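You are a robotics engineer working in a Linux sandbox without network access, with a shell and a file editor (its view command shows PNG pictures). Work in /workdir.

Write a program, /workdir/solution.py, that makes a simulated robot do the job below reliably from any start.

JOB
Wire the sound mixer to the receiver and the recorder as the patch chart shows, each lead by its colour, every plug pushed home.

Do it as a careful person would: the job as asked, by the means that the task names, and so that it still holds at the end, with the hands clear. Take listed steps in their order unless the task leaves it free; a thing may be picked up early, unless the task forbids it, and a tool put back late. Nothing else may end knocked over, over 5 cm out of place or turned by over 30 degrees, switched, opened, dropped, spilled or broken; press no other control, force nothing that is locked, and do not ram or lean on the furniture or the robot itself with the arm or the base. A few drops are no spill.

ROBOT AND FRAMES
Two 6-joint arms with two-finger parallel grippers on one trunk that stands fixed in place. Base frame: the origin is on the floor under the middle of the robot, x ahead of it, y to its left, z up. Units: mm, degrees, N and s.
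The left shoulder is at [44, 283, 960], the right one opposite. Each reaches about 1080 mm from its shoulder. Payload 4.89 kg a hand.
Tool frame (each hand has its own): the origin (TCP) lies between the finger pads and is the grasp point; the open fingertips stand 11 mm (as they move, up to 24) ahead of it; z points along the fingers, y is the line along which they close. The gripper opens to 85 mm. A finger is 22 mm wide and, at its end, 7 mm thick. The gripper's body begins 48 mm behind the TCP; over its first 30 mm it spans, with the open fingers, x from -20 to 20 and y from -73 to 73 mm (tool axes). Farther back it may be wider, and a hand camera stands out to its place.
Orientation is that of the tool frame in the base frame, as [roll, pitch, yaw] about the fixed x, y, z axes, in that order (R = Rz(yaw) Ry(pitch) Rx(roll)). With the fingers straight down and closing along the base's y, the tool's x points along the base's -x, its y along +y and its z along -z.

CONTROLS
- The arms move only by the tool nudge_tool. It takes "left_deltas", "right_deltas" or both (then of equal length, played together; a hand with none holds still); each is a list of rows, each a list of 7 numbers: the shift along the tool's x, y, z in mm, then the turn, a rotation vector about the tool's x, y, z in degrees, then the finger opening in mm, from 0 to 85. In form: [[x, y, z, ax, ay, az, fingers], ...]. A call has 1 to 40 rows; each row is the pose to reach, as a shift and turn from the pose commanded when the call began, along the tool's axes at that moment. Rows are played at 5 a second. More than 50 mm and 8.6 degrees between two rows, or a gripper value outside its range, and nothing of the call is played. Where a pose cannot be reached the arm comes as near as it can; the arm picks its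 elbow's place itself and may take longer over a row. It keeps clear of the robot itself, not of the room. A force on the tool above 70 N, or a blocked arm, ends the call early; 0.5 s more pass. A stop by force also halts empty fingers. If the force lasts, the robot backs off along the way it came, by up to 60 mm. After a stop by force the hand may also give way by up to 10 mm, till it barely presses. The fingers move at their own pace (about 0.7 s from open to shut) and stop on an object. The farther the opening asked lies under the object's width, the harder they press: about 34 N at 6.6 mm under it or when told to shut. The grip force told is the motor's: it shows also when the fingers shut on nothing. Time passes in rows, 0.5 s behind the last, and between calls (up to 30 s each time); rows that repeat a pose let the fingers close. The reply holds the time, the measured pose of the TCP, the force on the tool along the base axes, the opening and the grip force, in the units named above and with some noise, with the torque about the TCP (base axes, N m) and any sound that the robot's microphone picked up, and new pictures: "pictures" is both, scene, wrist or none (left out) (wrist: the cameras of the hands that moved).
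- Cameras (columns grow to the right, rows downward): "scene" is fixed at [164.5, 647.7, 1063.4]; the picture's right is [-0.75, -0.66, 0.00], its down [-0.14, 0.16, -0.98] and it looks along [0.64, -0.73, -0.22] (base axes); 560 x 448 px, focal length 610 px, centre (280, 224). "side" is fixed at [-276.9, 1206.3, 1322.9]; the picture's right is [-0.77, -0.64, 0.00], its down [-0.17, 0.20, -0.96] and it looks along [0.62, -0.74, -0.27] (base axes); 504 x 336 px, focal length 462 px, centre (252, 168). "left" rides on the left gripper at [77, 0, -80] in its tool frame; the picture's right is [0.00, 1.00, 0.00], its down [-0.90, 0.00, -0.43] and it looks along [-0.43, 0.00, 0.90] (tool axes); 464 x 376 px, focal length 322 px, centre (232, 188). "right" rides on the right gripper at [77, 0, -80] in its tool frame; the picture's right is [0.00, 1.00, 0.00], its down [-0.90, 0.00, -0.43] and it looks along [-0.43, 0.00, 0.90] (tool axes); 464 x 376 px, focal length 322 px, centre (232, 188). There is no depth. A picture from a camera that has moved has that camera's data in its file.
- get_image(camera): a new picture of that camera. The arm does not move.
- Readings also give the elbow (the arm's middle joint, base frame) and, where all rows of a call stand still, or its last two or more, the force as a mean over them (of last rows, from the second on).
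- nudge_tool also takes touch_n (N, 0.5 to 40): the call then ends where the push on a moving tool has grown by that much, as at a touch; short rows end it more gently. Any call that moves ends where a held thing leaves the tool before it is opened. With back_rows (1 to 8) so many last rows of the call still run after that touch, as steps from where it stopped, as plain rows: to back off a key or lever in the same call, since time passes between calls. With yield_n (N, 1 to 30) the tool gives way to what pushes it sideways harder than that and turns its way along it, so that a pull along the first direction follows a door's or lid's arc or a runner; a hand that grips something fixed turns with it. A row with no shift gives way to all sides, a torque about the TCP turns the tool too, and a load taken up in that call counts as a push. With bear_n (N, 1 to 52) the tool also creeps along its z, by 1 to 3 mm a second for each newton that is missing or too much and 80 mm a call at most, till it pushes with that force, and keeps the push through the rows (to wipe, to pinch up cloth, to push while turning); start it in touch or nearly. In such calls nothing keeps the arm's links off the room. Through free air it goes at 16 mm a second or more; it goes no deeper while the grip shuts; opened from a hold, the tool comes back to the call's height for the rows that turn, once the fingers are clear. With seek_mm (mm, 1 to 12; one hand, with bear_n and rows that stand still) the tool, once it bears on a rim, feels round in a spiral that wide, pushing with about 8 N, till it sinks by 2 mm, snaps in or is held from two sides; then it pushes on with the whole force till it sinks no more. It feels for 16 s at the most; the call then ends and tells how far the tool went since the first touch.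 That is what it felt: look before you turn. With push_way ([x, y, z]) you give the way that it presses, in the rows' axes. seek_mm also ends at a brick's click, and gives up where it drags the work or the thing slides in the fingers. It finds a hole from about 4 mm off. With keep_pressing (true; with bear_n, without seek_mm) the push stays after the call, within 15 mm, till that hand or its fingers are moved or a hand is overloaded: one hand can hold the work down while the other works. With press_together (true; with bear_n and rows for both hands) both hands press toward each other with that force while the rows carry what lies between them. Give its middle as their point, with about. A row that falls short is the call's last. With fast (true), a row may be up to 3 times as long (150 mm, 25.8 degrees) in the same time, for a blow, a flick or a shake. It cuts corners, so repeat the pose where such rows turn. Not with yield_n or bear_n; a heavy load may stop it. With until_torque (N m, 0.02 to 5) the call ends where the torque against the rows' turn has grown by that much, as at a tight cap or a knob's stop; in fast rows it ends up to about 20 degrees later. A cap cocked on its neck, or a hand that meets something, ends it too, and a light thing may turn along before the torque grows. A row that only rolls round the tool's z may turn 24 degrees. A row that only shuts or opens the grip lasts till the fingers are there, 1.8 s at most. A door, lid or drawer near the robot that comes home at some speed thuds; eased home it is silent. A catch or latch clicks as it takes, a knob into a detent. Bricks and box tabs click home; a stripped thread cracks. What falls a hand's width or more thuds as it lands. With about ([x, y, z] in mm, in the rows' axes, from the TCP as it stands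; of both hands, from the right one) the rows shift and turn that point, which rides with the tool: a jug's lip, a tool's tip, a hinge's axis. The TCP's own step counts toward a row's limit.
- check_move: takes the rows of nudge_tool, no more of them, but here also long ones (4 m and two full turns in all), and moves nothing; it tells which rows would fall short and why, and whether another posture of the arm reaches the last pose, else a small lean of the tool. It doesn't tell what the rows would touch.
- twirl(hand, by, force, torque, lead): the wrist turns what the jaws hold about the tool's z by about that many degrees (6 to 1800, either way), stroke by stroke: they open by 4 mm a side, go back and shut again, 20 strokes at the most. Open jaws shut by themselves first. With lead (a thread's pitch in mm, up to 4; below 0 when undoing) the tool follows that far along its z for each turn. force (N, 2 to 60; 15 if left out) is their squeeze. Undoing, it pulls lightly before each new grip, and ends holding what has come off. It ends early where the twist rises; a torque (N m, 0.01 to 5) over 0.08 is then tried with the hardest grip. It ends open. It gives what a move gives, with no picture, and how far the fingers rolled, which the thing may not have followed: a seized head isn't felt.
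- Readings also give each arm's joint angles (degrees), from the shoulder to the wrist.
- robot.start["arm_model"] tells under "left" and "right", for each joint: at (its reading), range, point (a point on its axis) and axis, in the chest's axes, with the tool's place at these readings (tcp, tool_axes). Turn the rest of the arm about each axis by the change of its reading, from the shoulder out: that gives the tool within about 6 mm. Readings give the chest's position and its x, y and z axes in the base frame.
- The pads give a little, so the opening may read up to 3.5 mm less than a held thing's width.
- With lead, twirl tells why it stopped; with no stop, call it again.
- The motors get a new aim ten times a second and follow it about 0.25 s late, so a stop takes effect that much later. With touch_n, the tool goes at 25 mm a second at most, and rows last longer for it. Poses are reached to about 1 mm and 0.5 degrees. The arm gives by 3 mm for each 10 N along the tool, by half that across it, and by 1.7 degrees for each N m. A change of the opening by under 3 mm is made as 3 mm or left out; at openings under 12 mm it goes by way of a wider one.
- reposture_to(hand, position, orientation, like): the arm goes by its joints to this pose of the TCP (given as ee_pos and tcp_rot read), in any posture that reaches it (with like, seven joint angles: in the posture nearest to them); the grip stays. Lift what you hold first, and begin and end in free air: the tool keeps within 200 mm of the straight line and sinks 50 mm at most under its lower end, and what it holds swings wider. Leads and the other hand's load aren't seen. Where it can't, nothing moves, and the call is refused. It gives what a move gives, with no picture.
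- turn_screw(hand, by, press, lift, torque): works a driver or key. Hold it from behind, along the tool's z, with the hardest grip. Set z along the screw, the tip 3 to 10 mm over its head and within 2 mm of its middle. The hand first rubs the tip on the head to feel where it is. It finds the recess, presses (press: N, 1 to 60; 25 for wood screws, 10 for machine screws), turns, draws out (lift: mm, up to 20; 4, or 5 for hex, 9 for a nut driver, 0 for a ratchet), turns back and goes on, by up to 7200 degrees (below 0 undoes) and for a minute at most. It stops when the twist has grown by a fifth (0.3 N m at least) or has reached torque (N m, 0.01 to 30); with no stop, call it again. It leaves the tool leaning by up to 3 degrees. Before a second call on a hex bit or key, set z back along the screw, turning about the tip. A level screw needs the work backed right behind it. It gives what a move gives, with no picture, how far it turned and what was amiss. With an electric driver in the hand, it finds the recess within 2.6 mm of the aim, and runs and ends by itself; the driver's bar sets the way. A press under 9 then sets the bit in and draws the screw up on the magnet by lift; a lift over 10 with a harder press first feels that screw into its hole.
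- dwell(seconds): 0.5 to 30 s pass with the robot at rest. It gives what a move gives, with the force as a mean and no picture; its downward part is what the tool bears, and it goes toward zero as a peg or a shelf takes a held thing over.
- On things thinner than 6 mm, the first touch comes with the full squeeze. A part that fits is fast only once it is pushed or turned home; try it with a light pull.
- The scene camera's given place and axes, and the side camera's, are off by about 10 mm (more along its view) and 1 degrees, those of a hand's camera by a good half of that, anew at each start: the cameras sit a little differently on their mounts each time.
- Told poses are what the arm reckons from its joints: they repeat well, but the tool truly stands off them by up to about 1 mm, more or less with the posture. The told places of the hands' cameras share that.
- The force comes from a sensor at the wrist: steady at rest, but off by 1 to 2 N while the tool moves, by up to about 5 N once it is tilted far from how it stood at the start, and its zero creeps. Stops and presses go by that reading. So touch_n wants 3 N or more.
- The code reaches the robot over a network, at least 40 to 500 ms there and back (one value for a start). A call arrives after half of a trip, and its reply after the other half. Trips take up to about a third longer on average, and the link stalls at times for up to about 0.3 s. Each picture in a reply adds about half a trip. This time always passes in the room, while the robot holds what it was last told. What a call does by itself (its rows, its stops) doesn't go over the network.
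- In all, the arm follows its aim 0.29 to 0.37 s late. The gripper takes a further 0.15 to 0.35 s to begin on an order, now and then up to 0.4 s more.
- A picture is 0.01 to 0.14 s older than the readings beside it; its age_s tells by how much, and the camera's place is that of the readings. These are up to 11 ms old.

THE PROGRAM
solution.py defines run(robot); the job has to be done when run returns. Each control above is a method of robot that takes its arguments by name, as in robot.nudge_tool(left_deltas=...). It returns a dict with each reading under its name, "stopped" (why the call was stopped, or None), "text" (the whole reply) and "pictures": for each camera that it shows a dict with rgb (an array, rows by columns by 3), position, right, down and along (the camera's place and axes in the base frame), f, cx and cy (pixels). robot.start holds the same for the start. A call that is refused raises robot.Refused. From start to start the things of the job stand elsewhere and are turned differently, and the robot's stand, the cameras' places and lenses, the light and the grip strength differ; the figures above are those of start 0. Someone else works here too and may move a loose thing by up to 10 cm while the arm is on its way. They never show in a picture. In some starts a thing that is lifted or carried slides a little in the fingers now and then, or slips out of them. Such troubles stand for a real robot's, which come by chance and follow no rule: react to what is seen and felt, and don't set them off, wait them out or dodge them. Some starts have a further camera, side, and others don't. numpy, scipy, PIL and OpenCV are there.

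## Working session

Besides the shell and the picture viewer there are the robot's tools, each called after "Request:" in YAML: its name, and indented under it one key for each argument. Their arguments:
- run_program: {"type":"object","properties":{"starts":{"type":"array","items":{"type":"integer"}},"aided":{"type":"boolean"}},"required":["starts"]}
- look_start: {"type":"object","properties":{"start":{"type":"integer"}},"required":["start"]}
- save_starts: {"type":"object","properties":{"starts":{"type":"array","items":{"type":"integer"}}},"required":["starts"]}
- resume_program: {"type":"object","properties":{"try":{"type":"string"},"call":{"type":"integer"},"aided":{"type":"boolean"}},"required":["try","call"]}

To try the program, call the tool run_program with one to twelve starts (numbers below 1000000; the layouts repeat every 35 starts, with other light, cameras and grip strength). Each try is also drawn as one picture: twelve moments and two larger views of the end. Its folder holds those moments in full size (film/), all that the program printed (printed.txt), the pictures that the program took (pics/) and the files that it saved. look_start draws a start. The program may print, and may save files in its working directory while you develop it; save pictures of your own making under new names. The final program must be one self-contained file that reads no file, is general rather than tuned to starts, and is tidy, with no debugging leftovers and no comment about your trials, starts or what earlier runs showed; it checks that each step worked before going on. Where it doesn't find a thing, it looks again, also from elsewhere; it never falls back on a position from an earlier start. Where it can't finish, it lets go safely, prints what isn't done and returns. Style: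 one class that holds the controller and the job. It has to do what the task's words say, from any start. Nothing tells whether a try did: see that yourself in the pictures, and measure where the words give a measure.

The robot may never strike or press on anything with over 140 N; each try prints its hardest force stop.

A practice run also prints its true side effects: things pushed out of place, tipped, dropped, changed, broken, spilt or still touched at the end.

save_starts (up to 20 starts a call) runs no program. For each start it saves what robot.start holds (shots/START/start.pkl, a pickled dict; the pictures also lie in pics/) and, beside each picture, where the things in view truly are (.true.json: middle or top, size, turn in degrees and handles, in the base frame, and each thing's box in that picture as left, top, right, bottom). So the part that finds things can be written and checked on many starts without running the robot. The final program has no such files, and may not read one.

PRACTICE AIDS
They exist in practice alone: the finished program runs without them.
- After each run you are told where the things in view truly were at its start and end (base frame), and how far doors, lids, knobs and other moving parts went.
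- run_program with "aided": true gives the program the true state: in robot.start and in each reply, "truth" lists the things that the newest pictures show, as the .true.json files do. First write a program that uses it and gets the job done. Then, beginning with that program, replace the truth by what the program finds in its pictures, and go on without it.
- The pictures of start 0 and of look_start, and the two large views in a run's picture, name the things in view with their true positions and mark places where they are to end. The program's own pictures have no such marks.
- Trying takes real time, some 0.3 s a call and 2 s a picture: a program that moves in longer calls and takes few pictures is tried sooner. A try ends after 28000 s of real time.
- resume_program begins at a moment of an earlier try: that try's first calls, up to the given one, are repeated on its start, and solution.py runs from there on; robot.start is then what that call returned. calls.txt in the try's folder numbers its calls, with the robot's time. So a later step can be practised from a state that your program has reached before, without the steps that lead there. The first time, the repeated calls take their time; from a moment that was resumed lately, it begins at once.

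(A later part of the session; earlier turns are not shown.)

```bash
cd /workdir && python3 dev/lg.py 009_start16 | cut -c1-290 | head -24
```

```text
@22 p9 calibration right 35 [-6 1.1 8.2 -0.5 0.1 -0 779.9 803.2 15.3 2.5 801.2 -215.6 2.1] [0.3 0.4 0.7] | see13:r688/-153/268(0.79),b745/113/96(0.75),g733/-146/256(0.71),w685/171/84(0.63)
@45 p20 calibration left 41 [5.1 2.3 14.8 -0 -0.1 -0 780.3 804.6 15.4 2.5 810.3 260.3 0 ] [0.3 0.4 0.9] | see21:b747/111/96(0.85),y664/315/88(0.83),r711/293/86(0.75),g755/298/90(0.7),w687/169/84(0.66) | see22:b804/-329/276(0.78),r687/-150/268(0.72),w633/-272/264(0.72),g733/-143/256(0.62) |
@81 p33 RIGHT [804.3 -329.5 746.6 276.5] r r0 t0 c0.0 landed -0.8 closed34 0.6 | see35:w634/-273/263(0.72)
@100 p35 LEFT [633.7 -272.8 746.6 263 ] r r0 t0 c0.0 landed -0.8 closed36 -0.1 | see37:g755/298/93(0.87)
@120 p37 BOOM [755 298 747 93] l r-5 t0 c5.0 landed -0.5 closed38 0.0 | see39:r711/294/88(0.85)
@139 p39 HOST [710.9 293.7 747 87.5] l r0 t0 c0.0 landed -0.5 closed40 0.0 | see41:y664/315/88(0.89)
@158 p41 GUEST [664.4 315.3 747 87.5] l r0 t0 c0.0 landed -0.6 closed42 -0.4 | see43: | see44:b728/153/112(0.6) | see45:b727/154/469(0.73) | see46:b728/153/106(0.88)
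@187 p46 OUT R [728 152.9 747 106.5] l r0 t0 c0.0 landed -0.3 closed47 None | see48:w669/-40/446(0.62),w801/70/74(0.52)
@202 p48 OUT L [668.9 -40.3 746.6 446 ] r r0 t0 c0.0 landed -0.7 closed49 0.8 h0.2 box50[803.1 15.2 2.5] 0.91 h-0.1 entered 11.7 pushed T 24.6 | see52:g726/102/266(0.66)
@227 p52 IN 1 [726.2 101.7 747 265.5] l r0 t0 c0.0 landed -0.6 closed53 3.2 h-0.5 box54[805.8 16 2.6] 0.62 hNone | see56:g728/95/288(0.45)
@254 p56 IN 1 [728.5 94.7 747 287.5] l r0 t0 c0.0 landed -0.7 closed57 0.6 hNone | see59:r693/62/270(0.86)
@275 p59 IN 2 [692.7 61.6 747 270.5] l r0 t0 c0.0 landed -0.4 closed60 1.4 h0.8 box61[806 15.8 2.3] 0.82 h0.2 entered 11.7 pushed T 29.5 | see63:y616/36/270(0.93)
@299 p63 IN 3 [615.8 36.5 747 270.5] l r0 t0 c0.0 landed -0.4 closed64 0.4 h0.6 box65[811.4 17.7 0 ] 0.9 h0.2 entered 11.9 pushed T 21.7 | see67: | see68: | see69:w662/-401/274(0.66) | see70:w661/-402/274(0.63)
@332 p70 LEFT [660.9 -401.7 746.6 273.5] r r0 t0 c0.0 landed -0.7 closed71 -0.4 h1.0 box72[801.2 -215.6 2 ] 0.89 h0.6 entered 11.9 pushed T 31.4 | see74: | see75: | see76: | see77:b790/-234/268(0.77) | see78:g737/523/62(0.77)
@367 p78 BOOM [737.4 522.6 747 62 ] l r0 t0 c0.0 landed -0.8 closed79 0.6 h-0.7 box80[810.1 259.9 0.1] 0.89 h-0.5 entered 11.5 pushed T 23.5 | see82: | see83: | see84:y627/364/86(0.8) | see85:y627/367/86(0.92)
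@399 p85 GUEST [626.6 367 747 86 ] l r0 t0 c0.0 landed -0.5 closed86 -0.1 h-0.1 box87[811 260 0.1] 0.9 h-0.3 entered 11.5 pushed T 21.9 | see89: | see90: | see91:r670/411/79(0.77) | see92:r671/414/80(0.89)
@431 p92 HOST [670.7 413.6 747 79.5] l r0 t0 c0.0 landed -0.6 closed93 0.6 h-0.1 box94[811.2 260.1 -0.1] 0.88 h-0.3 entered 11.8 pushed T 21.3 | see96:b710/198/124(0.87) | see97:b711/198/124(0.85)
@459 p97 OUT R [710.7 198.2 747 124 ] l r0 t0 c0.0 landed -0.5 closed98 0.2 h0.2 box99[811.5 17.8 0.3] 0.8 h0.0 entered 11.6 pushed T 21.4 | see101:g748/36/322(0.59) | see102:g748/36/319(0.63)
@488 p102 IN 1 [747.6 35.6 747 319 ] l r5 t0 c9.5 landed 6.6 closed103 6.0 | see104:g767/74/346(0.4) | see105: | see106: | see107: | see108: | see109: | see110: | see111: | see112: | see113: | see114: | see115: | see116: | see117: | see118: | see119:g771/71/345(0.67) | see120:g768/72/344(0
@546 p120 IN 1 [768.1 72.5 747 344.5] l r5 t0 c9.7 landed 4.4 closed121 -1.0 hNone <STOP@559> | see123: | see124: | see125:g692/90/338(0.38) | see126: | see127: | see128: | see129: | see130: | see131: | see132: | see133:g694/90/338(0.72) box134[800 27.5 0.5] 0.21 box134[785.4 22.9 -6.6] 0.
@593 p134 gaps {IN 2: 1.5, OUT L: 2.5, OUT R: 3.3, IN 3: 1.7} box135[810.3 262.5 -0.7] 0.95
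@595 p135 gaps {GUEST: -0.4, HOST: -0.4, BOOM: -0.8} box136[810.1 -212.5 -0.1] 0.97
@598 p136 gaps {LEFT: -0.2} box137[784.8 22.1 -6.1] 0.65
```

View /workdir/runs/009_start16/film.png

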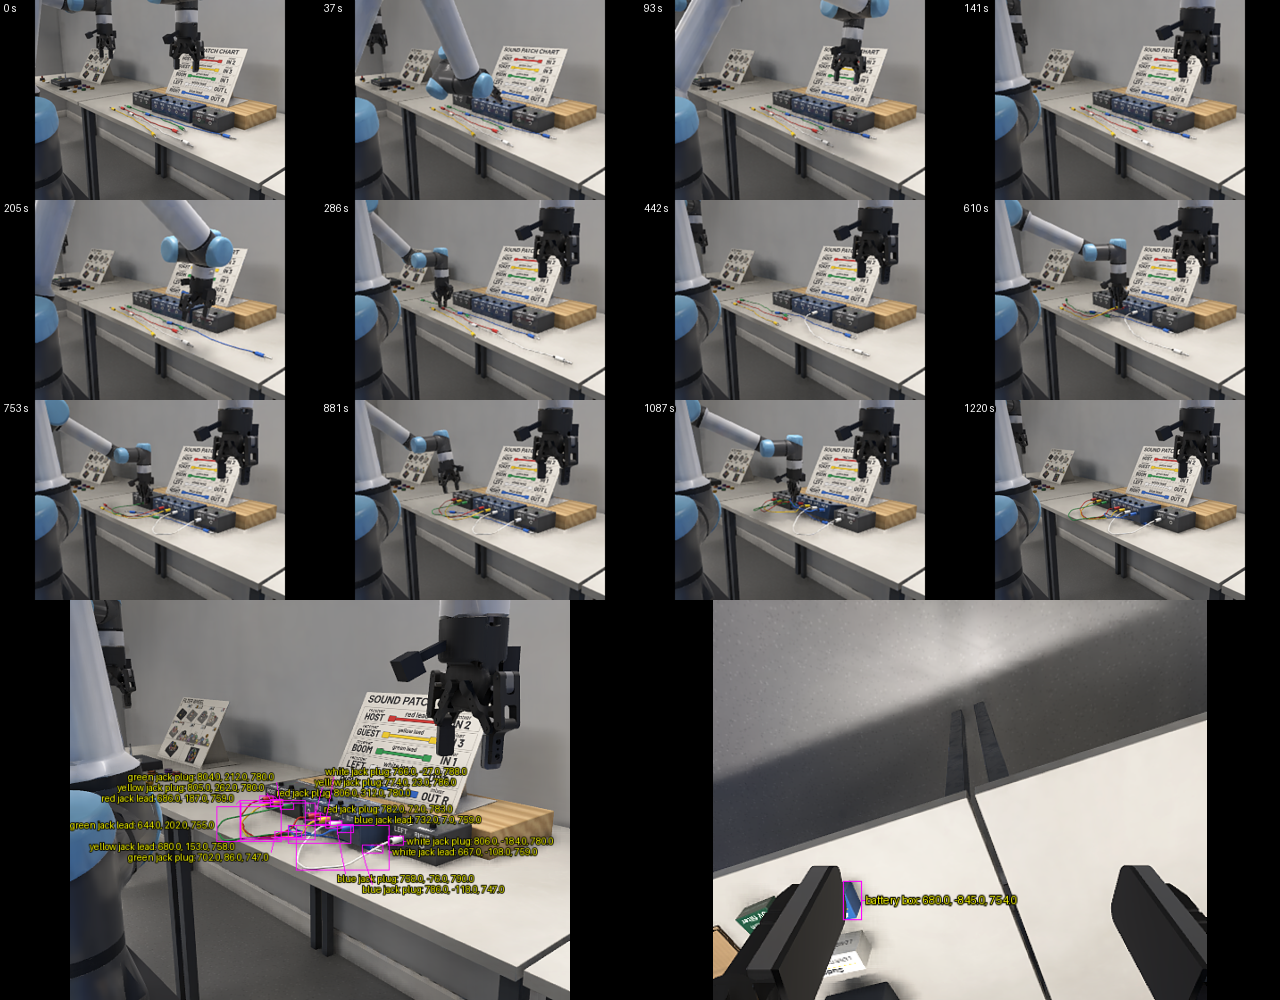

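```bash
cd /workdir; ls; ls dev; wc -l dev/p*.py dev/devwrap.py; cat dev/p1_head.py
```

```text
__pycache__
dev
pics
runs
shots
solution.py
start0
base.py
build.sh
devwrap.py
e1.py
e2.py
e3.py
e4.py
g1.py
g2.py
g3.py
g4.py
g5.py
lg.py
lg.sh
m_left_0.png
m_left_12.png
m_left_24.png
m_right_0.png
m_right_12.png
m_right_24.png
m_scene_0.png
m_scene_12.png
m_scene_24.png
mont.py
o.png
p1_head.py
p2_nuts.py
p3_plugs.py
p4_ctl.py
pv.py
sheet.py
sol.py
t1.py
t2.py
t3.py
t_plugs.py
t_vis.py
  159 dev/p1_head.py
  114 dev/p2_nuts.py
  159 dev/p3_plugs.py
  806 dev/p4_ctl.py
   18 dev/pv.py
   36 dev/devwrap.py
 1292 total
"""Wires the sound mixer to the receiver and the recorder as the patch chart shows.

Units are mm, degrees and N. A hand's pose is [x, y, z, yaw, roll, tilt]: at zero angles the
fingers point down and a held plug points along +x; roll turns the hand about that plug and
tilt leans it back toward the cord. A plug's place is [x, y, z, yaw] of its barrel's middle.
A box's place is [x, y, yaw] of the middle of its front, yaw pointing into the box.
"""
from itertools import product
from types import SimpleNamespace

import cv2
import numpy as np
from scipy import ndimage
from scipy.optimize import least_squares
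from scipy.spatial.transform import Rotation

# The patch chart: each lead's colour, with its socket on the mixer and its other socket.
CHART = {
    'red': (('mixer', 'IN 2'), ('receiver', 'HOST')),
    'yellow': (('mixer', 'IN 3'), ('receiver', 'GUEST')),
    'green': (('mixer', 'IN 1'), ('receiver', 'BOOM')),
    'white': (('mixer', 'OUT L'), ('recorder', 'LEFT')),
    'blue': (('mixer', 'OUT R'), ('recorder', 'RIGHT')),
}
# How far each socket lies to the left of the middle of its box.
SOCKETS = {
    'mixer': {'IN 1': 100, 'IN 2': 50, 'IN 3': 0, 'OUT L': -50, 'OUT R': -100},
    'receiver': {'HOST': 50, 'GUEST': 0, 'BOOM': -50},
    'recorder': {'LEFT': 30, 'RIGHT': -30},
}
BOX_WIDTH = {'mixer': 270, 'receiver': 170, 'recorder': 140}
BOX_DEPTH, BOX_HEIGHT, SOCKET_HEIGHT = 120, 70, 40
KNOB_DEPTH, KNOB_RADIUS, KNOB_HEIGHT = 36, 8, 81
USUAL_TABLE_Z = 740.0

# A plug, along its axis from the barrel's middle: black boot, coloured barrel, bare pin.
BOOT_END, BARREL_END, PIN_END = -25.0, 15.0, 45.0
BARREL_RADIUS, PIN_RADIUS, CORD_LENGTH = 6.7, 3.0, 400.0
HUES = {'red': 0, 'yellow': 52, 'green': 135, 'blue': 220}

FINGERTIP = 24.2
UP = np.array([0.0, 0.0, 1.0])
HANDS = ('left', 'right')
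# Changes of [yaw, roll, tilt] that may bring a view within reach, the slightest first.
VIEW_CHANGES = sorted(product((0, 25, -25, 50, -50, 90, -90, 135, -135, 180), (0, 10, -10, 20, -20, 30, -30), (0, 10, 20, 30, 40)),
                      key=lambda change: np.abs(change) @ [0.4, 1.0, 0.8])


# ---------------------------------------------------------------------------- geometry

def heading(yaw):
    """The level unit vector(s) at this yaw."""
    yaw = np.radians(yaw)
    return np.stack([np.cos(yaw), np.sin(yaw), np.zeros_like(yaw)], -1)


def bearing(vector):
    return np.degrees(np.arctan2(vector[..., 1], vector[..., 0]))


def wrap(angle):
    return (angle + 180.0) % 360.0 - 180.0


def unit(vector):
    return vector / np.linalg.norm(vector, axis=-1, keepdims=True)


def ramp(value, low, high):
    return np.clip((value - low) / (high - low), 0.0, 1.0)


def tool_axes(angles):
    """The tool's axes, as columns, for [yaw, roll, tilt]."""
    yaw, roll, tilt = angles
    return Rotation.from_euler('ZXY', [yaw, roll, 180.0 - tilt], degrees=True).as_matrix()


def climb(score, start, steps, shrink=(1, 0.5, 0.25, 0.12)):
    """A pattern search for the best of score(), which rates many rows of parameters at once."""
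    moves = np.stack(np.meshgrid(*[(0, -s, s) if s else (0,) for s in steps]), -1).reshape(-1, len(steps))
    best = np.array(start, float)
    for scale in shrink:
        for _ in range(8):
            trials = best + scale * moves
            scores = score(trials)
            best = trials[scores.argmax()]
            if scores.argmax() == 0:
                break
    return best, float(scores.max())


# ---------------------------------------------------------------------------- pictures

def make_view(picture, mount=np.zeros(6)):
    """A picture with its camera's pose, corrected by the mounting error [shift, turn]."""
    left, _, right = np.linalg.svd(np.array([picture['right'], picture['down'], picture['along']]).T)
    axes = left @ right
    return SimpleNamespace(
        rgb=picture['rgb'], f=picture['f'], centre=np.array([picture['cx'], picture['cy']]),
        eye=picture['position'] + axes @ mount[:3],
        axes=axes @ Rotation.from_rotvec(mount[3:], degrees=True).as_matrix())


def project(view, points):
    local = (points - view.eye) @ view.axes
    return local[..., :2] / np.maximum(local[..., 2:], 1.0) * view.f + view.centre


def on_level(view, pixels, z):
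    """Where the rays through these pixels meet the level z."""
    flat = (pixels - view.centre) / view.f
    rays = np.concatenate([flat, np.ones_like(flat[..., :1])], -1) @ view.axes.T
    return view.eye + rays * (z - view.eye[2]) / np.minimum(rays[..., 2:], -0.05)


def in_picture(view, points, margin=0):
    pixels = project(view, points)
    return np.all((pixels >= margin) & (pixels < np.array(view.rgb.shape[1::-1]) - margin), axis=-1)


def sample(view, image, points):
    """The image's values where a 2-D array of points shows; zero outside the picture."""
    pixels = project(view, points).astype(np.float32)
    return cv2.remap(image, pixels[..., 0], pixels[..., 1], cv2.INTER_LINEAR)


def peaks(image, size, least):
    """Pixels (column, row) of the image's local maxima, the highest first."""
    rows, columns = np.nonzero((image == ndimage.maximum_filter(image, size)) & (image > least))
    return np.stack([columns, rows], -1)[np.argsort(-image[rows, columns])].astype(float)


def correlation(values, pattern):
    values = values - values.mean(-1, keepdims=True)
    return values @ unit(pattern - pattern.mean()) / (np.linalg.norm(values, axis=-1) + 20.0)


def grey(view):
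    return view.rgb.astype(np.float32).mean(2)


def balanced_hsv(view):
    """Hue, saturation and value, after making the pale surroundings neutral."""
    rgb = view.rgb.astype(np.float32) + 1.0
    top, bottom = rgb.max(2), rgb.min(2)
    pale = (bottom > 0.65 * top) & (top > np.percentile(top, 50))
    if pale.sum() > 500:
        cast = np.median(rgb[pale] / top[pale][:, None], axis=0)
        rgb = (rgb / cast).astype(np.float32)
    return cv2.split(cv2.cvtColor(rgb, cv2.COLOR_RGB2HSV))


def colour_maps(view):
    """For each of the four bright lead colours, how well each pixel shows it (0 to 1)."""
    hue, saturation, value = balanced_hsv(view)
    vivid = ramp(saturation, 0.25, 0.55) * ramp(value, 25, 50)
    return {colour: (vivid * ramp(np.abs(wrap(hue - middle)), *((15, 8) if colour == 'yellow' else (35, 20)))
                     ).astype(np.float32) for colour, middle in HUES.items()}
```

```bash
cd /workdir; cat dev/p4_ctl.py | sed -n 1,420p
```

```text
# ---------------------------------------------------------------------------- the robot

def hand_spheres(opening):
    """Spheres [x, y, z, radius] in the tool frame that stand for the fingers, the hand and its camera."""
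    gap = opening / 2
    finger = [(8, gap + 3.5, 21, 3.5), (8, gap + 4.5, 11, 4.5), (7, gap + 6, 1, 6), (7, gap + 8, -12, 7),
              (7, gap + 25.5, -27, 7), (7, gap * 0.75 + 33.5, -37, 7), (7, gap * 0.5 + 41.5, -48, 7),
              (7, 58, -68, 8), (13, gap + 8, -27, 7), (13, 13, -55, 7)]
    spheres = [(sx * x, sy * y, z, r) for x, y, z, r in finger for sx in (-1, 1) for sy in (-1, 1)]
    spheres += [(0, 0, -100, 40), (0, 0, -160, 45), (0, 0, -242, 70), (-48, 0, -108, 26), (83, 0, -92, 24)]
    return np.array(spheres, float)


class Patcher:
    """Finds the boxes and the plugs with the hand cameras and puts in one plug after another."""

    GRIP_OPENING = 22.0
    LOOK_OPENING = 85.0
    TRAVEL_HEIGHT = 125.0

    def __init__(self, robot):
        self.robot = robot
        self.state = dict(robot.start)
        self.opening = {hand: min(85.0, robot.start[hand + '_grip_width']) for hand in HANDS}
        self.arms = {hand: self.arm_geometry(robot.start['arm_model'][hand]) for hand in HANDS}
        self.parked = dict.fromkeys(HANDS, False)
        self.camera_at = {hand: (robot.start['pictures'][hand]['position'] - self.pose(hand)[:3])
                          @ tool_axes(self.pose(hand)[3:]) for hand in HANDS}
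        self.mount = {hand: np.zeros(6) for hand in HANDS}
        self.table = dict.fromkeys(HANDS, USUAL_TABLE_Z)
        self.hands = list(HANDS)
        self.calibrated = set()
        self.bench_yaw = 0.0
        self.boxes = {}
        self.labels = {}
        self.colour_of = {socket: colour for colour, sockets in CHART.items() for socket in sockets}
        self.filled = set()
        self.loose = {}
        self.failures = dict.fromkeys(self.colour_of, 0)

    def note(self, *words):
        pass

    # ------------------------------------------------------------------------ reach and room

    def arm_geometry(self, model):
        """The few lengths that decide what an arm reaches."""
        points = np.array(model['point']) + self.state['chest position']
        across, tool = np.array(model['axis'][1]), np.array(model['tool_axes'][2])
        tcp = np.array(model['tcp']) + self.state['chest position']
        wrist = tcp - tool * ((tcp - points[5]) @ tool)
        links = np.diff(points[[1, 3, 4]], axis=0)
        return SimpleNamespace(
            base=points[0], aside=(wrist - points[0]) @ across, tool=np.linalg.norm(tcp - wrist),
            wrist=np.linalg.norm(wrist - points[5]),
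            length=np.linalg.norm(links - np.outer(links @ across, across), axis=1).sum())

    def posture(self, hand, pose):
        """At this pose: the bearing of the arm, the angle of its last joint, and the mm it could stretch farther."""
        arm, axes = self.arms[hand], tool_axes(pose[3:])
        out = pose[:3] - arm.tool * axes[:, 2] - arm.base
        radius = np.linalg.norm(out[:2])
        ahead = bearing(out) - np.degrees(np.arcsin(arm.aside / max(radius, 200)))
        across = heading(ahead + 90.0)
        wrist_axis = unit(np.cross(axes[:, 2], across))
        spare = arm.length - 10 - np.linalg.norm(out - arm.aside * across - arm.wrist * wrist_axis)
        return ahead, bearing(-wrist_axis @ axes), spare if radius > 330 else -1.0

    def spare_reach(self, hand, pose):
        """By how many mm the arm could stretch farther at this pose; negative where it cannot take it."""
        _, twist, spare = self.posture(hand, pose)
        return spare if abs(twist) < 165 else -1.0

    def in_box_frame(self, name, points):
        """Points as [depth behind the box's front, left of its middle, height over the table]."""
        place = self.boxes[name]
        frame = np.stack([heading(place[2]), heading(place[2] + 90.0), UP], -1)
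        return (points - [*place[:2], self.table_z()]) @ frame

    def box_distance(self, points):
        """How far points are from the nearest box or knob."""
        distance = np.full(points.shape[:-1], np.inf)
        for name in self.boxes:
            local = self.in_box_frame(name, points)
            outside = np.abs(local - [BOX_DEPTH / 2, 0, 0]) - [BOX_DEPTH / 2, BOX_WIDTH[name] / 2, BOX_HEIGHT]
            distance = np.minimum(distance, np.linalg.norm(np.maximum(outside, 0), axis=-1))
            for left in SOCKETS[name].values():
                outside = np.stack([np.hypot(local[..., 0] - KNOB_DEPTH, local[..., 1] - left) - KNOB_RADIUS,
                                    local[..., 2] - KNOB_HEIGHT], -1)
                distance = np.minimum(distance, np.linalg.norm(np.maximum(outside, 0), axis=-1))
        return distance

    def clearance(self, pose, opening, but=None):
        """The hand's least distance from the boxes, the plugs in them (but one), the chart and the table."""
        spheres = hand_spheres(opening)
        centres = pose[:3] + spheres[:, :3] @ tool_axes(pose[3:]).T
        distance = self.box_distance(centres)
        for name, label in self.filled - {but}:
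            local = self.in_box_frame(name, centres) - [0, SOCKETS[name][label], SOCKET_HEIGHT]
            local[:, 0] -= np.clip(local[:, 0], -40, 0)
            distance = np.minimum(distance, np.linalg.norm(local, axis=1) - BARREL_RADIUS)
        if 'mixer' in self.boxes:
            distance = np.minimum(distance, BOX_DEPTH + 15 - self.in_box_frame('mixer', centres)[:, 0])
        distance[-5:] = np.minimum(distance[-5:], centres[-5:, 2] - self.table_z() - 15)
        return float(np.min(distance - spheres[:, 3]))

    def table_z(self, hand=None):
        """The table's height as this hand's arm reckons it."""
        if hand in self.calibrated:
            return self.table[hand]
        return float(np.mean([self.table[hand] for hand in self.calibrated or HANDS]))

    def bench_point(self, ahead, left, height=0.0):
        """A point measured from the middle of the mixer's front, on the table."""
        return (np.array([*self.boxes['mixer'][:2], self.table_z() + height])
                + ahead * heading(self.bench_yaw) + left * heading(self.bench_yaw + 90.0))

    def on_bench(self, points):
        """Points as [ahead, left] of the middle of the mixer's front."""
        return (points[..., :3] - self.bench_point(0, 0)) @ heading(self.bench_yaw + np.array([0.0, 90.0])).T

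    def mouth(self, socket, hand=None):
        """A socket's place: [x, y, z, yaw]."""
        name, label = socket
        place = self.boxes[name]
        point = np.array([*place[:2], self.table_z(hand) + SOCKET_HEIGHT]) + SOCKETS[name][label] * heading(place[2] + 90.0)
        return np.r_[point, place[2]]

    # ------------------------------------------------------------------------ moving

    def pose(self, hand):
        turn = Rotation.from_euler('xyz', self.state[hand + '_tcp_rot'], degrees=True)
        yaw, roll, pitch = turn.as_euler('ZXY', degrees=True)
        return np.r_[self.state[hand + '_ee_pos'], yaw, roll, wrap(180.0 - pitch)]

    def play(self, hand, rows, **options):
        reply = self.robot.nudge_tool(**{hand + '_deltas': [[float(v) for v in row] for row in rows]}, **options)
        self.state.update(reply)
        return reply

    def move(self, hand, goal, step=40.0, **options):
        """Goes straight to a pose. True unless a touch or a force stopped the hand on its way."""
        self.parked[hand] = False
        while True:
            start = self.pose(hand)
            turn = sum(self.posture(hand, goal)[:2]) - sum(self.posture(hand, start)[:2])
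            change = goal - start
            change[3] = turn + wrap(change[3] - turn)
            count = int(np.ceil(max(np.linalg.norm(change[:3]) / step, np.abs(change[3:]).sum() / 8.0, 1)))
            axes = tool_axes(start[3:])
            played = min(count, 40 if np.abs(change[3:]).sum() < 160 else 18)
            poses = start + np.outer(np.arange(1, played + 1) / count, change)
            rows = [[*((pose[:3] - start[:3]) @ axes),
                     *Rotation.from_matrix(axes.T @ tool_axes(pose[3:])).as_rotvec(degrees=True),
                     self.opening[hand]] for pose in poses]
            if self.play(hand, rows, **options)['stopped']:
                return False
            if played == count:
                return True
            if np.abs(self.pose(hand)[:3] - poses[-1, :3]).max() > 20:
                return False

    def shift(self, hand, by, **options):
        return self.move(hand, self.pose(hand) + np.r_[by, 0, 0, 0], **options)

    def set_fingers(self, hand, opening):
        """Opens or shuts the fingers and tells how wide they stand."""
        self.opening[hand] = opening
        return self.play(hand, [[0, 0, 0, 0, 0, 0, opening]] * 3)[hand + '_grip_width']

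    def travel(self, hand, goal, opening):
        """Goes to a pose by a way above the boxes, with the other hand put aside. True if it got there."""
        for other in set(HANDS) - {hand}:
            self.park(other)
        return self.fly(hand, goal, opening)

    def fly(self, hand, goal, opening):
        level = self.table_z() + self.TRAVEL_HEIGHT
        start = self.pose(hand)
        if start[2] < level - 10:
            self.shift(hand, (level - start[2]) * UP)
        self.opening[hand] = opening
        if goal[2] < level - 10:
            self.move(hand, np.r_[goal[:2], level, goal[3:]])
            self.move(hand, goal, touch_n=8)
        else:
            self.move(hand, goal)
        return np.abs(wrap(self.pose(hand) - goal)).max() < 5

    def park(self, hand):
        if not self.parked[hand]:
            base = self.arms[hand].base
            outward = 20.0 * np.sign(base[1])
            goal = np.r_[base[:2] + 450 * heading(outward)[:2], self.table_z() + 310, outward, 0, 0]
            self.fly(hand, goal, self.LOOK_OPENING)
            self.parked[hand] = True

    # ------------------------------------------------------------------------ looking

    def picture(self, hand):
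        """A picture of the hand's camera, placed by the tool's reading so that sight and motion agree."""
        picture = self.play(hand, [[0, 0, 0, 0, 0, 0, self.opening[hand]]], pictures='wrist')['pictures'][hand]
        pose = self.pose(hand)
        return {**picture, 'position': pose[:3] + tool_axes(pose[3:]) @ self.camera_at[hand]}

    def view(self, hand):
        return make_view(self.picture(hand), self.mount[hand])

    def viewpoint(self, target, distance, angles, hands, aim=20.0):
        """A hand and a pose, as near to these angles as reach allows, with the target aim degrees off the fingers."""
        ray = np.array([-np.sin(np.radians(aim)), 0.0, np.cos(np.radians(aim))])
        best, least = None, np.inf
        for change in VIEW_CHANGES:
            effort = np.abs(change) @ [0.4, 1.0, 0.8]
            if effort >= least:
                break
            turned = np.add(angles, change)
            pose = np.r_[target - tool_axes(turned) @ (self.camera_at['left'] + distance * ray), turned]
            for hand in hands:
                spare = self.spare_reach(hand, pose)
                cost = effort + 10 * (1 - ramp(spare, 0, 250)) + 8 * (hand not in self.calibrated) + 3 * self.parked[hand]
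                if (spare > 0 and cost < least and pose[2] > self.table_z() + 80 and turned[2] < 55
                        and self.clearance(pose, self.LOOK_OPENING) > 12):
                    best, least = (hand, pose), cost
        return best

    def look(self, target, distance, angles, hands=HANDS, aim=20.0):
        """The hand that looked at the target and its view; None for both where no hand can."""
        while choice := self.viewpoint(target, distance, angles, [hand for hand in hands if hand in self.hands], aim):
            hand, pose = choice
            if self.calibrate(hand):
                self.travel(hand, pose, self.LOOK_OPENING)
                return hand, self.view(hand)
        return None, None

    def find_boxes(self):
        """Finds the three boxes by their rows of sockets, beginning from where the leads lie."""
        stretches = [lead_stretch(make_view(picture), USUAL_TABLE_Z + 3)
                     for picture in self.robot.start['pictures'].values()]
        guesses = [(middle + 110 * heading(yaw), yaw) for middle, yaw, length in
                   sorted(stretches, key=lambda stretch: -stretch[2]) if length > 150][:2]
        guesses += [(820 * heading(yaw), yaw) for yaw in (0.0, 35.0, -35.0)]
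        for point, yaw in guesses:
            if self.search_box('mixer', point, yaw, (-70, 70, -210, 210)):
                break
        else:
            raise LookupError('the mixer was not found')
        self.bench_yaw = self.boxes['mixer'][2]
        for name, side in (('receiver', 1), ('recorder', -1)):
            point = self.bench_point(0, side * (BOX_WIDTH['mixer'] / 2 + BOX_WIDTH[name] / 2 + 30))
            if not self.search_box(name, point, self.bench_yaw, side * np.array([0, 60, -60, 180, -490])):
                raise LookupError(f'the {name} was not found')
        self.bench_yaw = float(np.median([place[2] for place in self.boxes.values()]))
        self.hands = [hand for hand in HANDS if any(
            self.socket_roll(hand, socket, 20) is not None for socket in self.colour_of)]

    def search_box(self, name, point, yaw, offsets):
        """Looks along the row of boxes until this one's sockets show, and learns its lettering."""
        for distance in (330, 260):
            for offset in offsets:
                z = self.table_z() + SOCKET_HEIGHT
                target = np.r_[point[:2], z] + offset * heading(yaw + 90.0)
                choice = self.viewpoint(target, distance, (yaw, 0, 35), self.hands)
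                if choice is None:
                    continue
                self.travel(*choice, self.LOOK_OPENING)
                view = self.view(choice[0])
                match = match_row(find_nuts(view, yaw, z), name, yaw)
                if match:
                    self.boxes[name] = match[0]
                    self.labels[name] = sample(view, ink(view), label_band(name, match[0][None], z)[0])
                    return True
        return False

    def calibrate(self, hand):
        """Finds how the hand's camera sits on its mount, and the table's height, from views of the sockets.

        True if that is known now. A hand for which it fails is not used any more.
        """
        for _ in range(2):
            if hand in self.calibrated:
                break
            sightings = []
            side = np.sign(self.arms[hand].base[1])
            targets = [self.bench_point(0, side * left, SOCKET_HEIGHT) for left in (170, 0, -170)]
            target = min(targets, key=lambda point: np.linalg.norm(point - self.arms[hand].base))
            for distance, yaw, roll, tilt in ((340, 0, 0, 30), (250, 30, 0, 30), (220, 0, 20, 35), (220, 0, 0, 10),
                                              (220, 0, -20, 35), (250, -30, 0, 30), (280, 0, 0, 45)):
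                choice = self.viewpoint(target, distance, (self.bench_yaw + yaw, roll, tilt), [hand])
                if choice and self.travel(*choice, self.LOOK_OPENING):
                    sightings += self.sight_sockets(self.picture(hand), hand)
            self.fit_mount(hand, sightings)
        if hand not in self.calibrated:
            self.hands.remove(hand)
        return hand in self.calibrated

    def sight_sockets(self, picture, hand):
        """(picture, box, socket's index, pixel) for each known socket whose nut shows."""
        view, z = make_view(picture, self.mount[hand]), self.table_z() + SOCKET_HEIGHT
        nuts = find_nuts(view, self.bench_yaw, z)
        sightings = []
        for name, place in self.boxes.items():
            for index, point in enumerate(socket_points(name, place, z)):
                near = [nut for nut in nuts if np.linalg.norm(nut.point - point) < 18 and nut.quality > 0.76]
                if near:
                    sightings.append((picture, name, index, max(near, key=lambda nut: nut.quality).pixel))
        return sightings

    def fit_mount(self, hand, sightings):
        names = sorted({name for _, name, _, _ in sightings})
        if len(sightings) < 12:
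            return

        def errors(values):
            places = dict(zip(names, values[7:].reshape(-1, 3)))
            views = {id(picture): picture for picture, _, _, _ in sightings}
            views = {key: make_view(picture, values[:6]) for key, picture in views.items()}
            seen = [project(views[id(picture)], socket_points(name, places[name], values[6])[index]) - pixel
                    for picture, name, index, pixel in sightings]
            return np.r_[np.ravel(seen) / 0.4, (values - guess) / doubt]

        guess = np.r_[np.zeros(6), self.table_z() + SOCKET_HEIGHT, np.ravel([self.boxes[name] for name in names])]
        doubt = np.r_[4, 4, 8, 0.7, 0.7, 0.7, 20, [30, 30, 3] * len(names)]
        fit = least_squares(errors, least_squares(errors, guess, loss='soft_l1').x, loss='cauchy', f_scale=2)
        misses = 0.4 * np.hypot(*fit.fun[:2 * len(sightings)].reshape(-1, 2).T)
        self.note('calibration', hand, len(sightings), fit.x, np.percentile(misses, [50, 80, 100]))
        self.boxes.update(zip(names, fit.x[7:].reshape(-1, 3)))
        if np.percentile(misses, 80) < 1.5:
            self.mount[hand], self.table[hand] = fit.x[:6], fit.x[6] - SOCKET_HEIGHT
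            self.calibrated.add(hand)

    def learn_labels(self):
        """Takes each box's lettering afresh with a calibrated camera, to follow the box by later."""
        for name in self.boxes:
            for distance, roll in ((260, 0), (300, 10), (300, -10), (350, 0)):
                middle = np.r_[self.boxes[name][:2], self.table_z() + SOCKET_HEIGHT]
                hand, view = self.look(middle, distance, (self.boxes[name][2], roll, 40), aim=15)
                if view is None:
                    continue
                z = self.table_z(hand) + SOCKET_HEIGHT
                match = match_row(find_nuts(view, self.bench_yaw, z), name, self.bench_yaw)
                if match:
                    def errors(place):
                        points = socket_points(name, place, z)
                        return np.ravel([project(view, points[index]) - nut.pixel for index, nut in match[1].items()])

                    self.boxes[name] = least_squares(errors, match[0]).x
                    self.labels[name] = sample(view, ink(view), label_band(name, self.boxes[name][None], z)[0])
                    self.note('label', name, self.boxes[name])
                    break
            else:
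                raise LookupError(f'the {name} could not be seen well')

    def follow_box(self, name, hand, view):
        """Takes the box's present place from its lettering. True if it was found."""
        empty = [left for label, left in SOCKETS[name].items() if (name, label) not in self.filled]
        for reach in (16, 120):
            place, quality = locate_box(view, name, self.labels[name], empty, self.boxes[name],
                                        self.table_z(hand) + SOCKET_HEIGHT, reach)
            self.note('box', name, place, round(quality, 2))
            if quality > 0.5:
                self.boxes[name] = place
                return True
        return False

    def spot_plugs(self, hand, view, colours):
        """The loose plugs of these colours in a view, on the table or on a box, and the view's maps."""
        table = self.table_z(hand)

        def unplugged(points):
            free = np.ones(len(points), bool)
            for socket in self.filled:
                mouth = self.mouth(socket)
                for out in (12, 30):
                    pixel = project(view, mouth[:3] - out * heading(mouth[3]))
                    free &= np.linalg.norm(points - on_level(view, pixel, points[:1, 2].sum()), axis=1) > 13
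            return free

        def on_table(points):
            up_the_ray = points + (view.eye - points) * (BOX_HEIGHT - 15) / (view.eye[2] - table)
            local = self.on_bench(points)
            return (unplugged(points) & (self.box_distance(points) > 0) & (self.box_distance(up_the_ray) > 0)
                    & (local[:, 0] < BOX_DEPTH) & (local[:, 0] > -330) & (np.abs(local[:, 1]) < 700))

        def on_box(points):
            return self.box_distance(points - 15 * UP) <= 0

        plugs, layers = find_plugs(view, table + BARREL_RADIUS, colours, on_table)
        raised, _ = find_plugs(view, table + BOX_HEIGHT + BARREL_RADIUS + 1, [c for c in colours if c != 'white'], on_box)
        plugs += [plug for plug in raised if plug.quality > 0.45]
        self.note('spotted', [(plug.colour, plug.place.round(1).tolist(), round(plug.quality, 2)) for plug in plugs])
        return [plug for plug in plugs if plug.quality > (0.55 if plug.colour == 'white' else 0.42)], layers

    def survey(self, wanted):
        """Looks over the table, from ever more places, until the plugs for these sockets have been seen."""
        colours = sorted({self.colour_of[socket] for socket in wanted})
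        lefts = [self.on_bench(self.loose[socket].place)[1] for socket in wanted if socket in self.loose] or [0.0]
        spots = []
        for ahead, offsets, distance, yaw, tilt in (
                (-105, (290, 0, -290, 520, -520), 330, 0, 0), (40, (250, 0, -250), 330, 0, 0),
                (-80, (150, -150, 430, -430), 260, 35, 0), (-150, (300, 0, -300), 330, 0, 30)):
            spots += [(ahead, left, distance, yaw * np.sign(left), tilt)
                      for left in sorted(offsets, key=lambda left: np.abs(np.subtract(lefts, left)).min())]
        seen = []
        for ahead, left, distance, yaw, tilt in spots:
            hand, view = self.look(self.bench_point(ahead, left), distance, (self.bench_yaw + yaw, 0, tilt - 10), aim=17)
            if view is None:
                continue
            plugs, _ = self.spot_plugs(hand, view, colours)
            seen = sorted(seen + plugs, key=lambda plug: -plug.quality)
            seen = [plug for index, plug in enumerate(seen) if not any(
                other.colour == plug.colour and np.linalg.norm(other.place[:2] - plug.place[:2]) < 45
                for other in seen[:index])]
            found = self.assign(seen)
            if all(socket in found for socket in wanted):
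                break
        for socket in wanted:
            self.loose.pop(socket, None)
```

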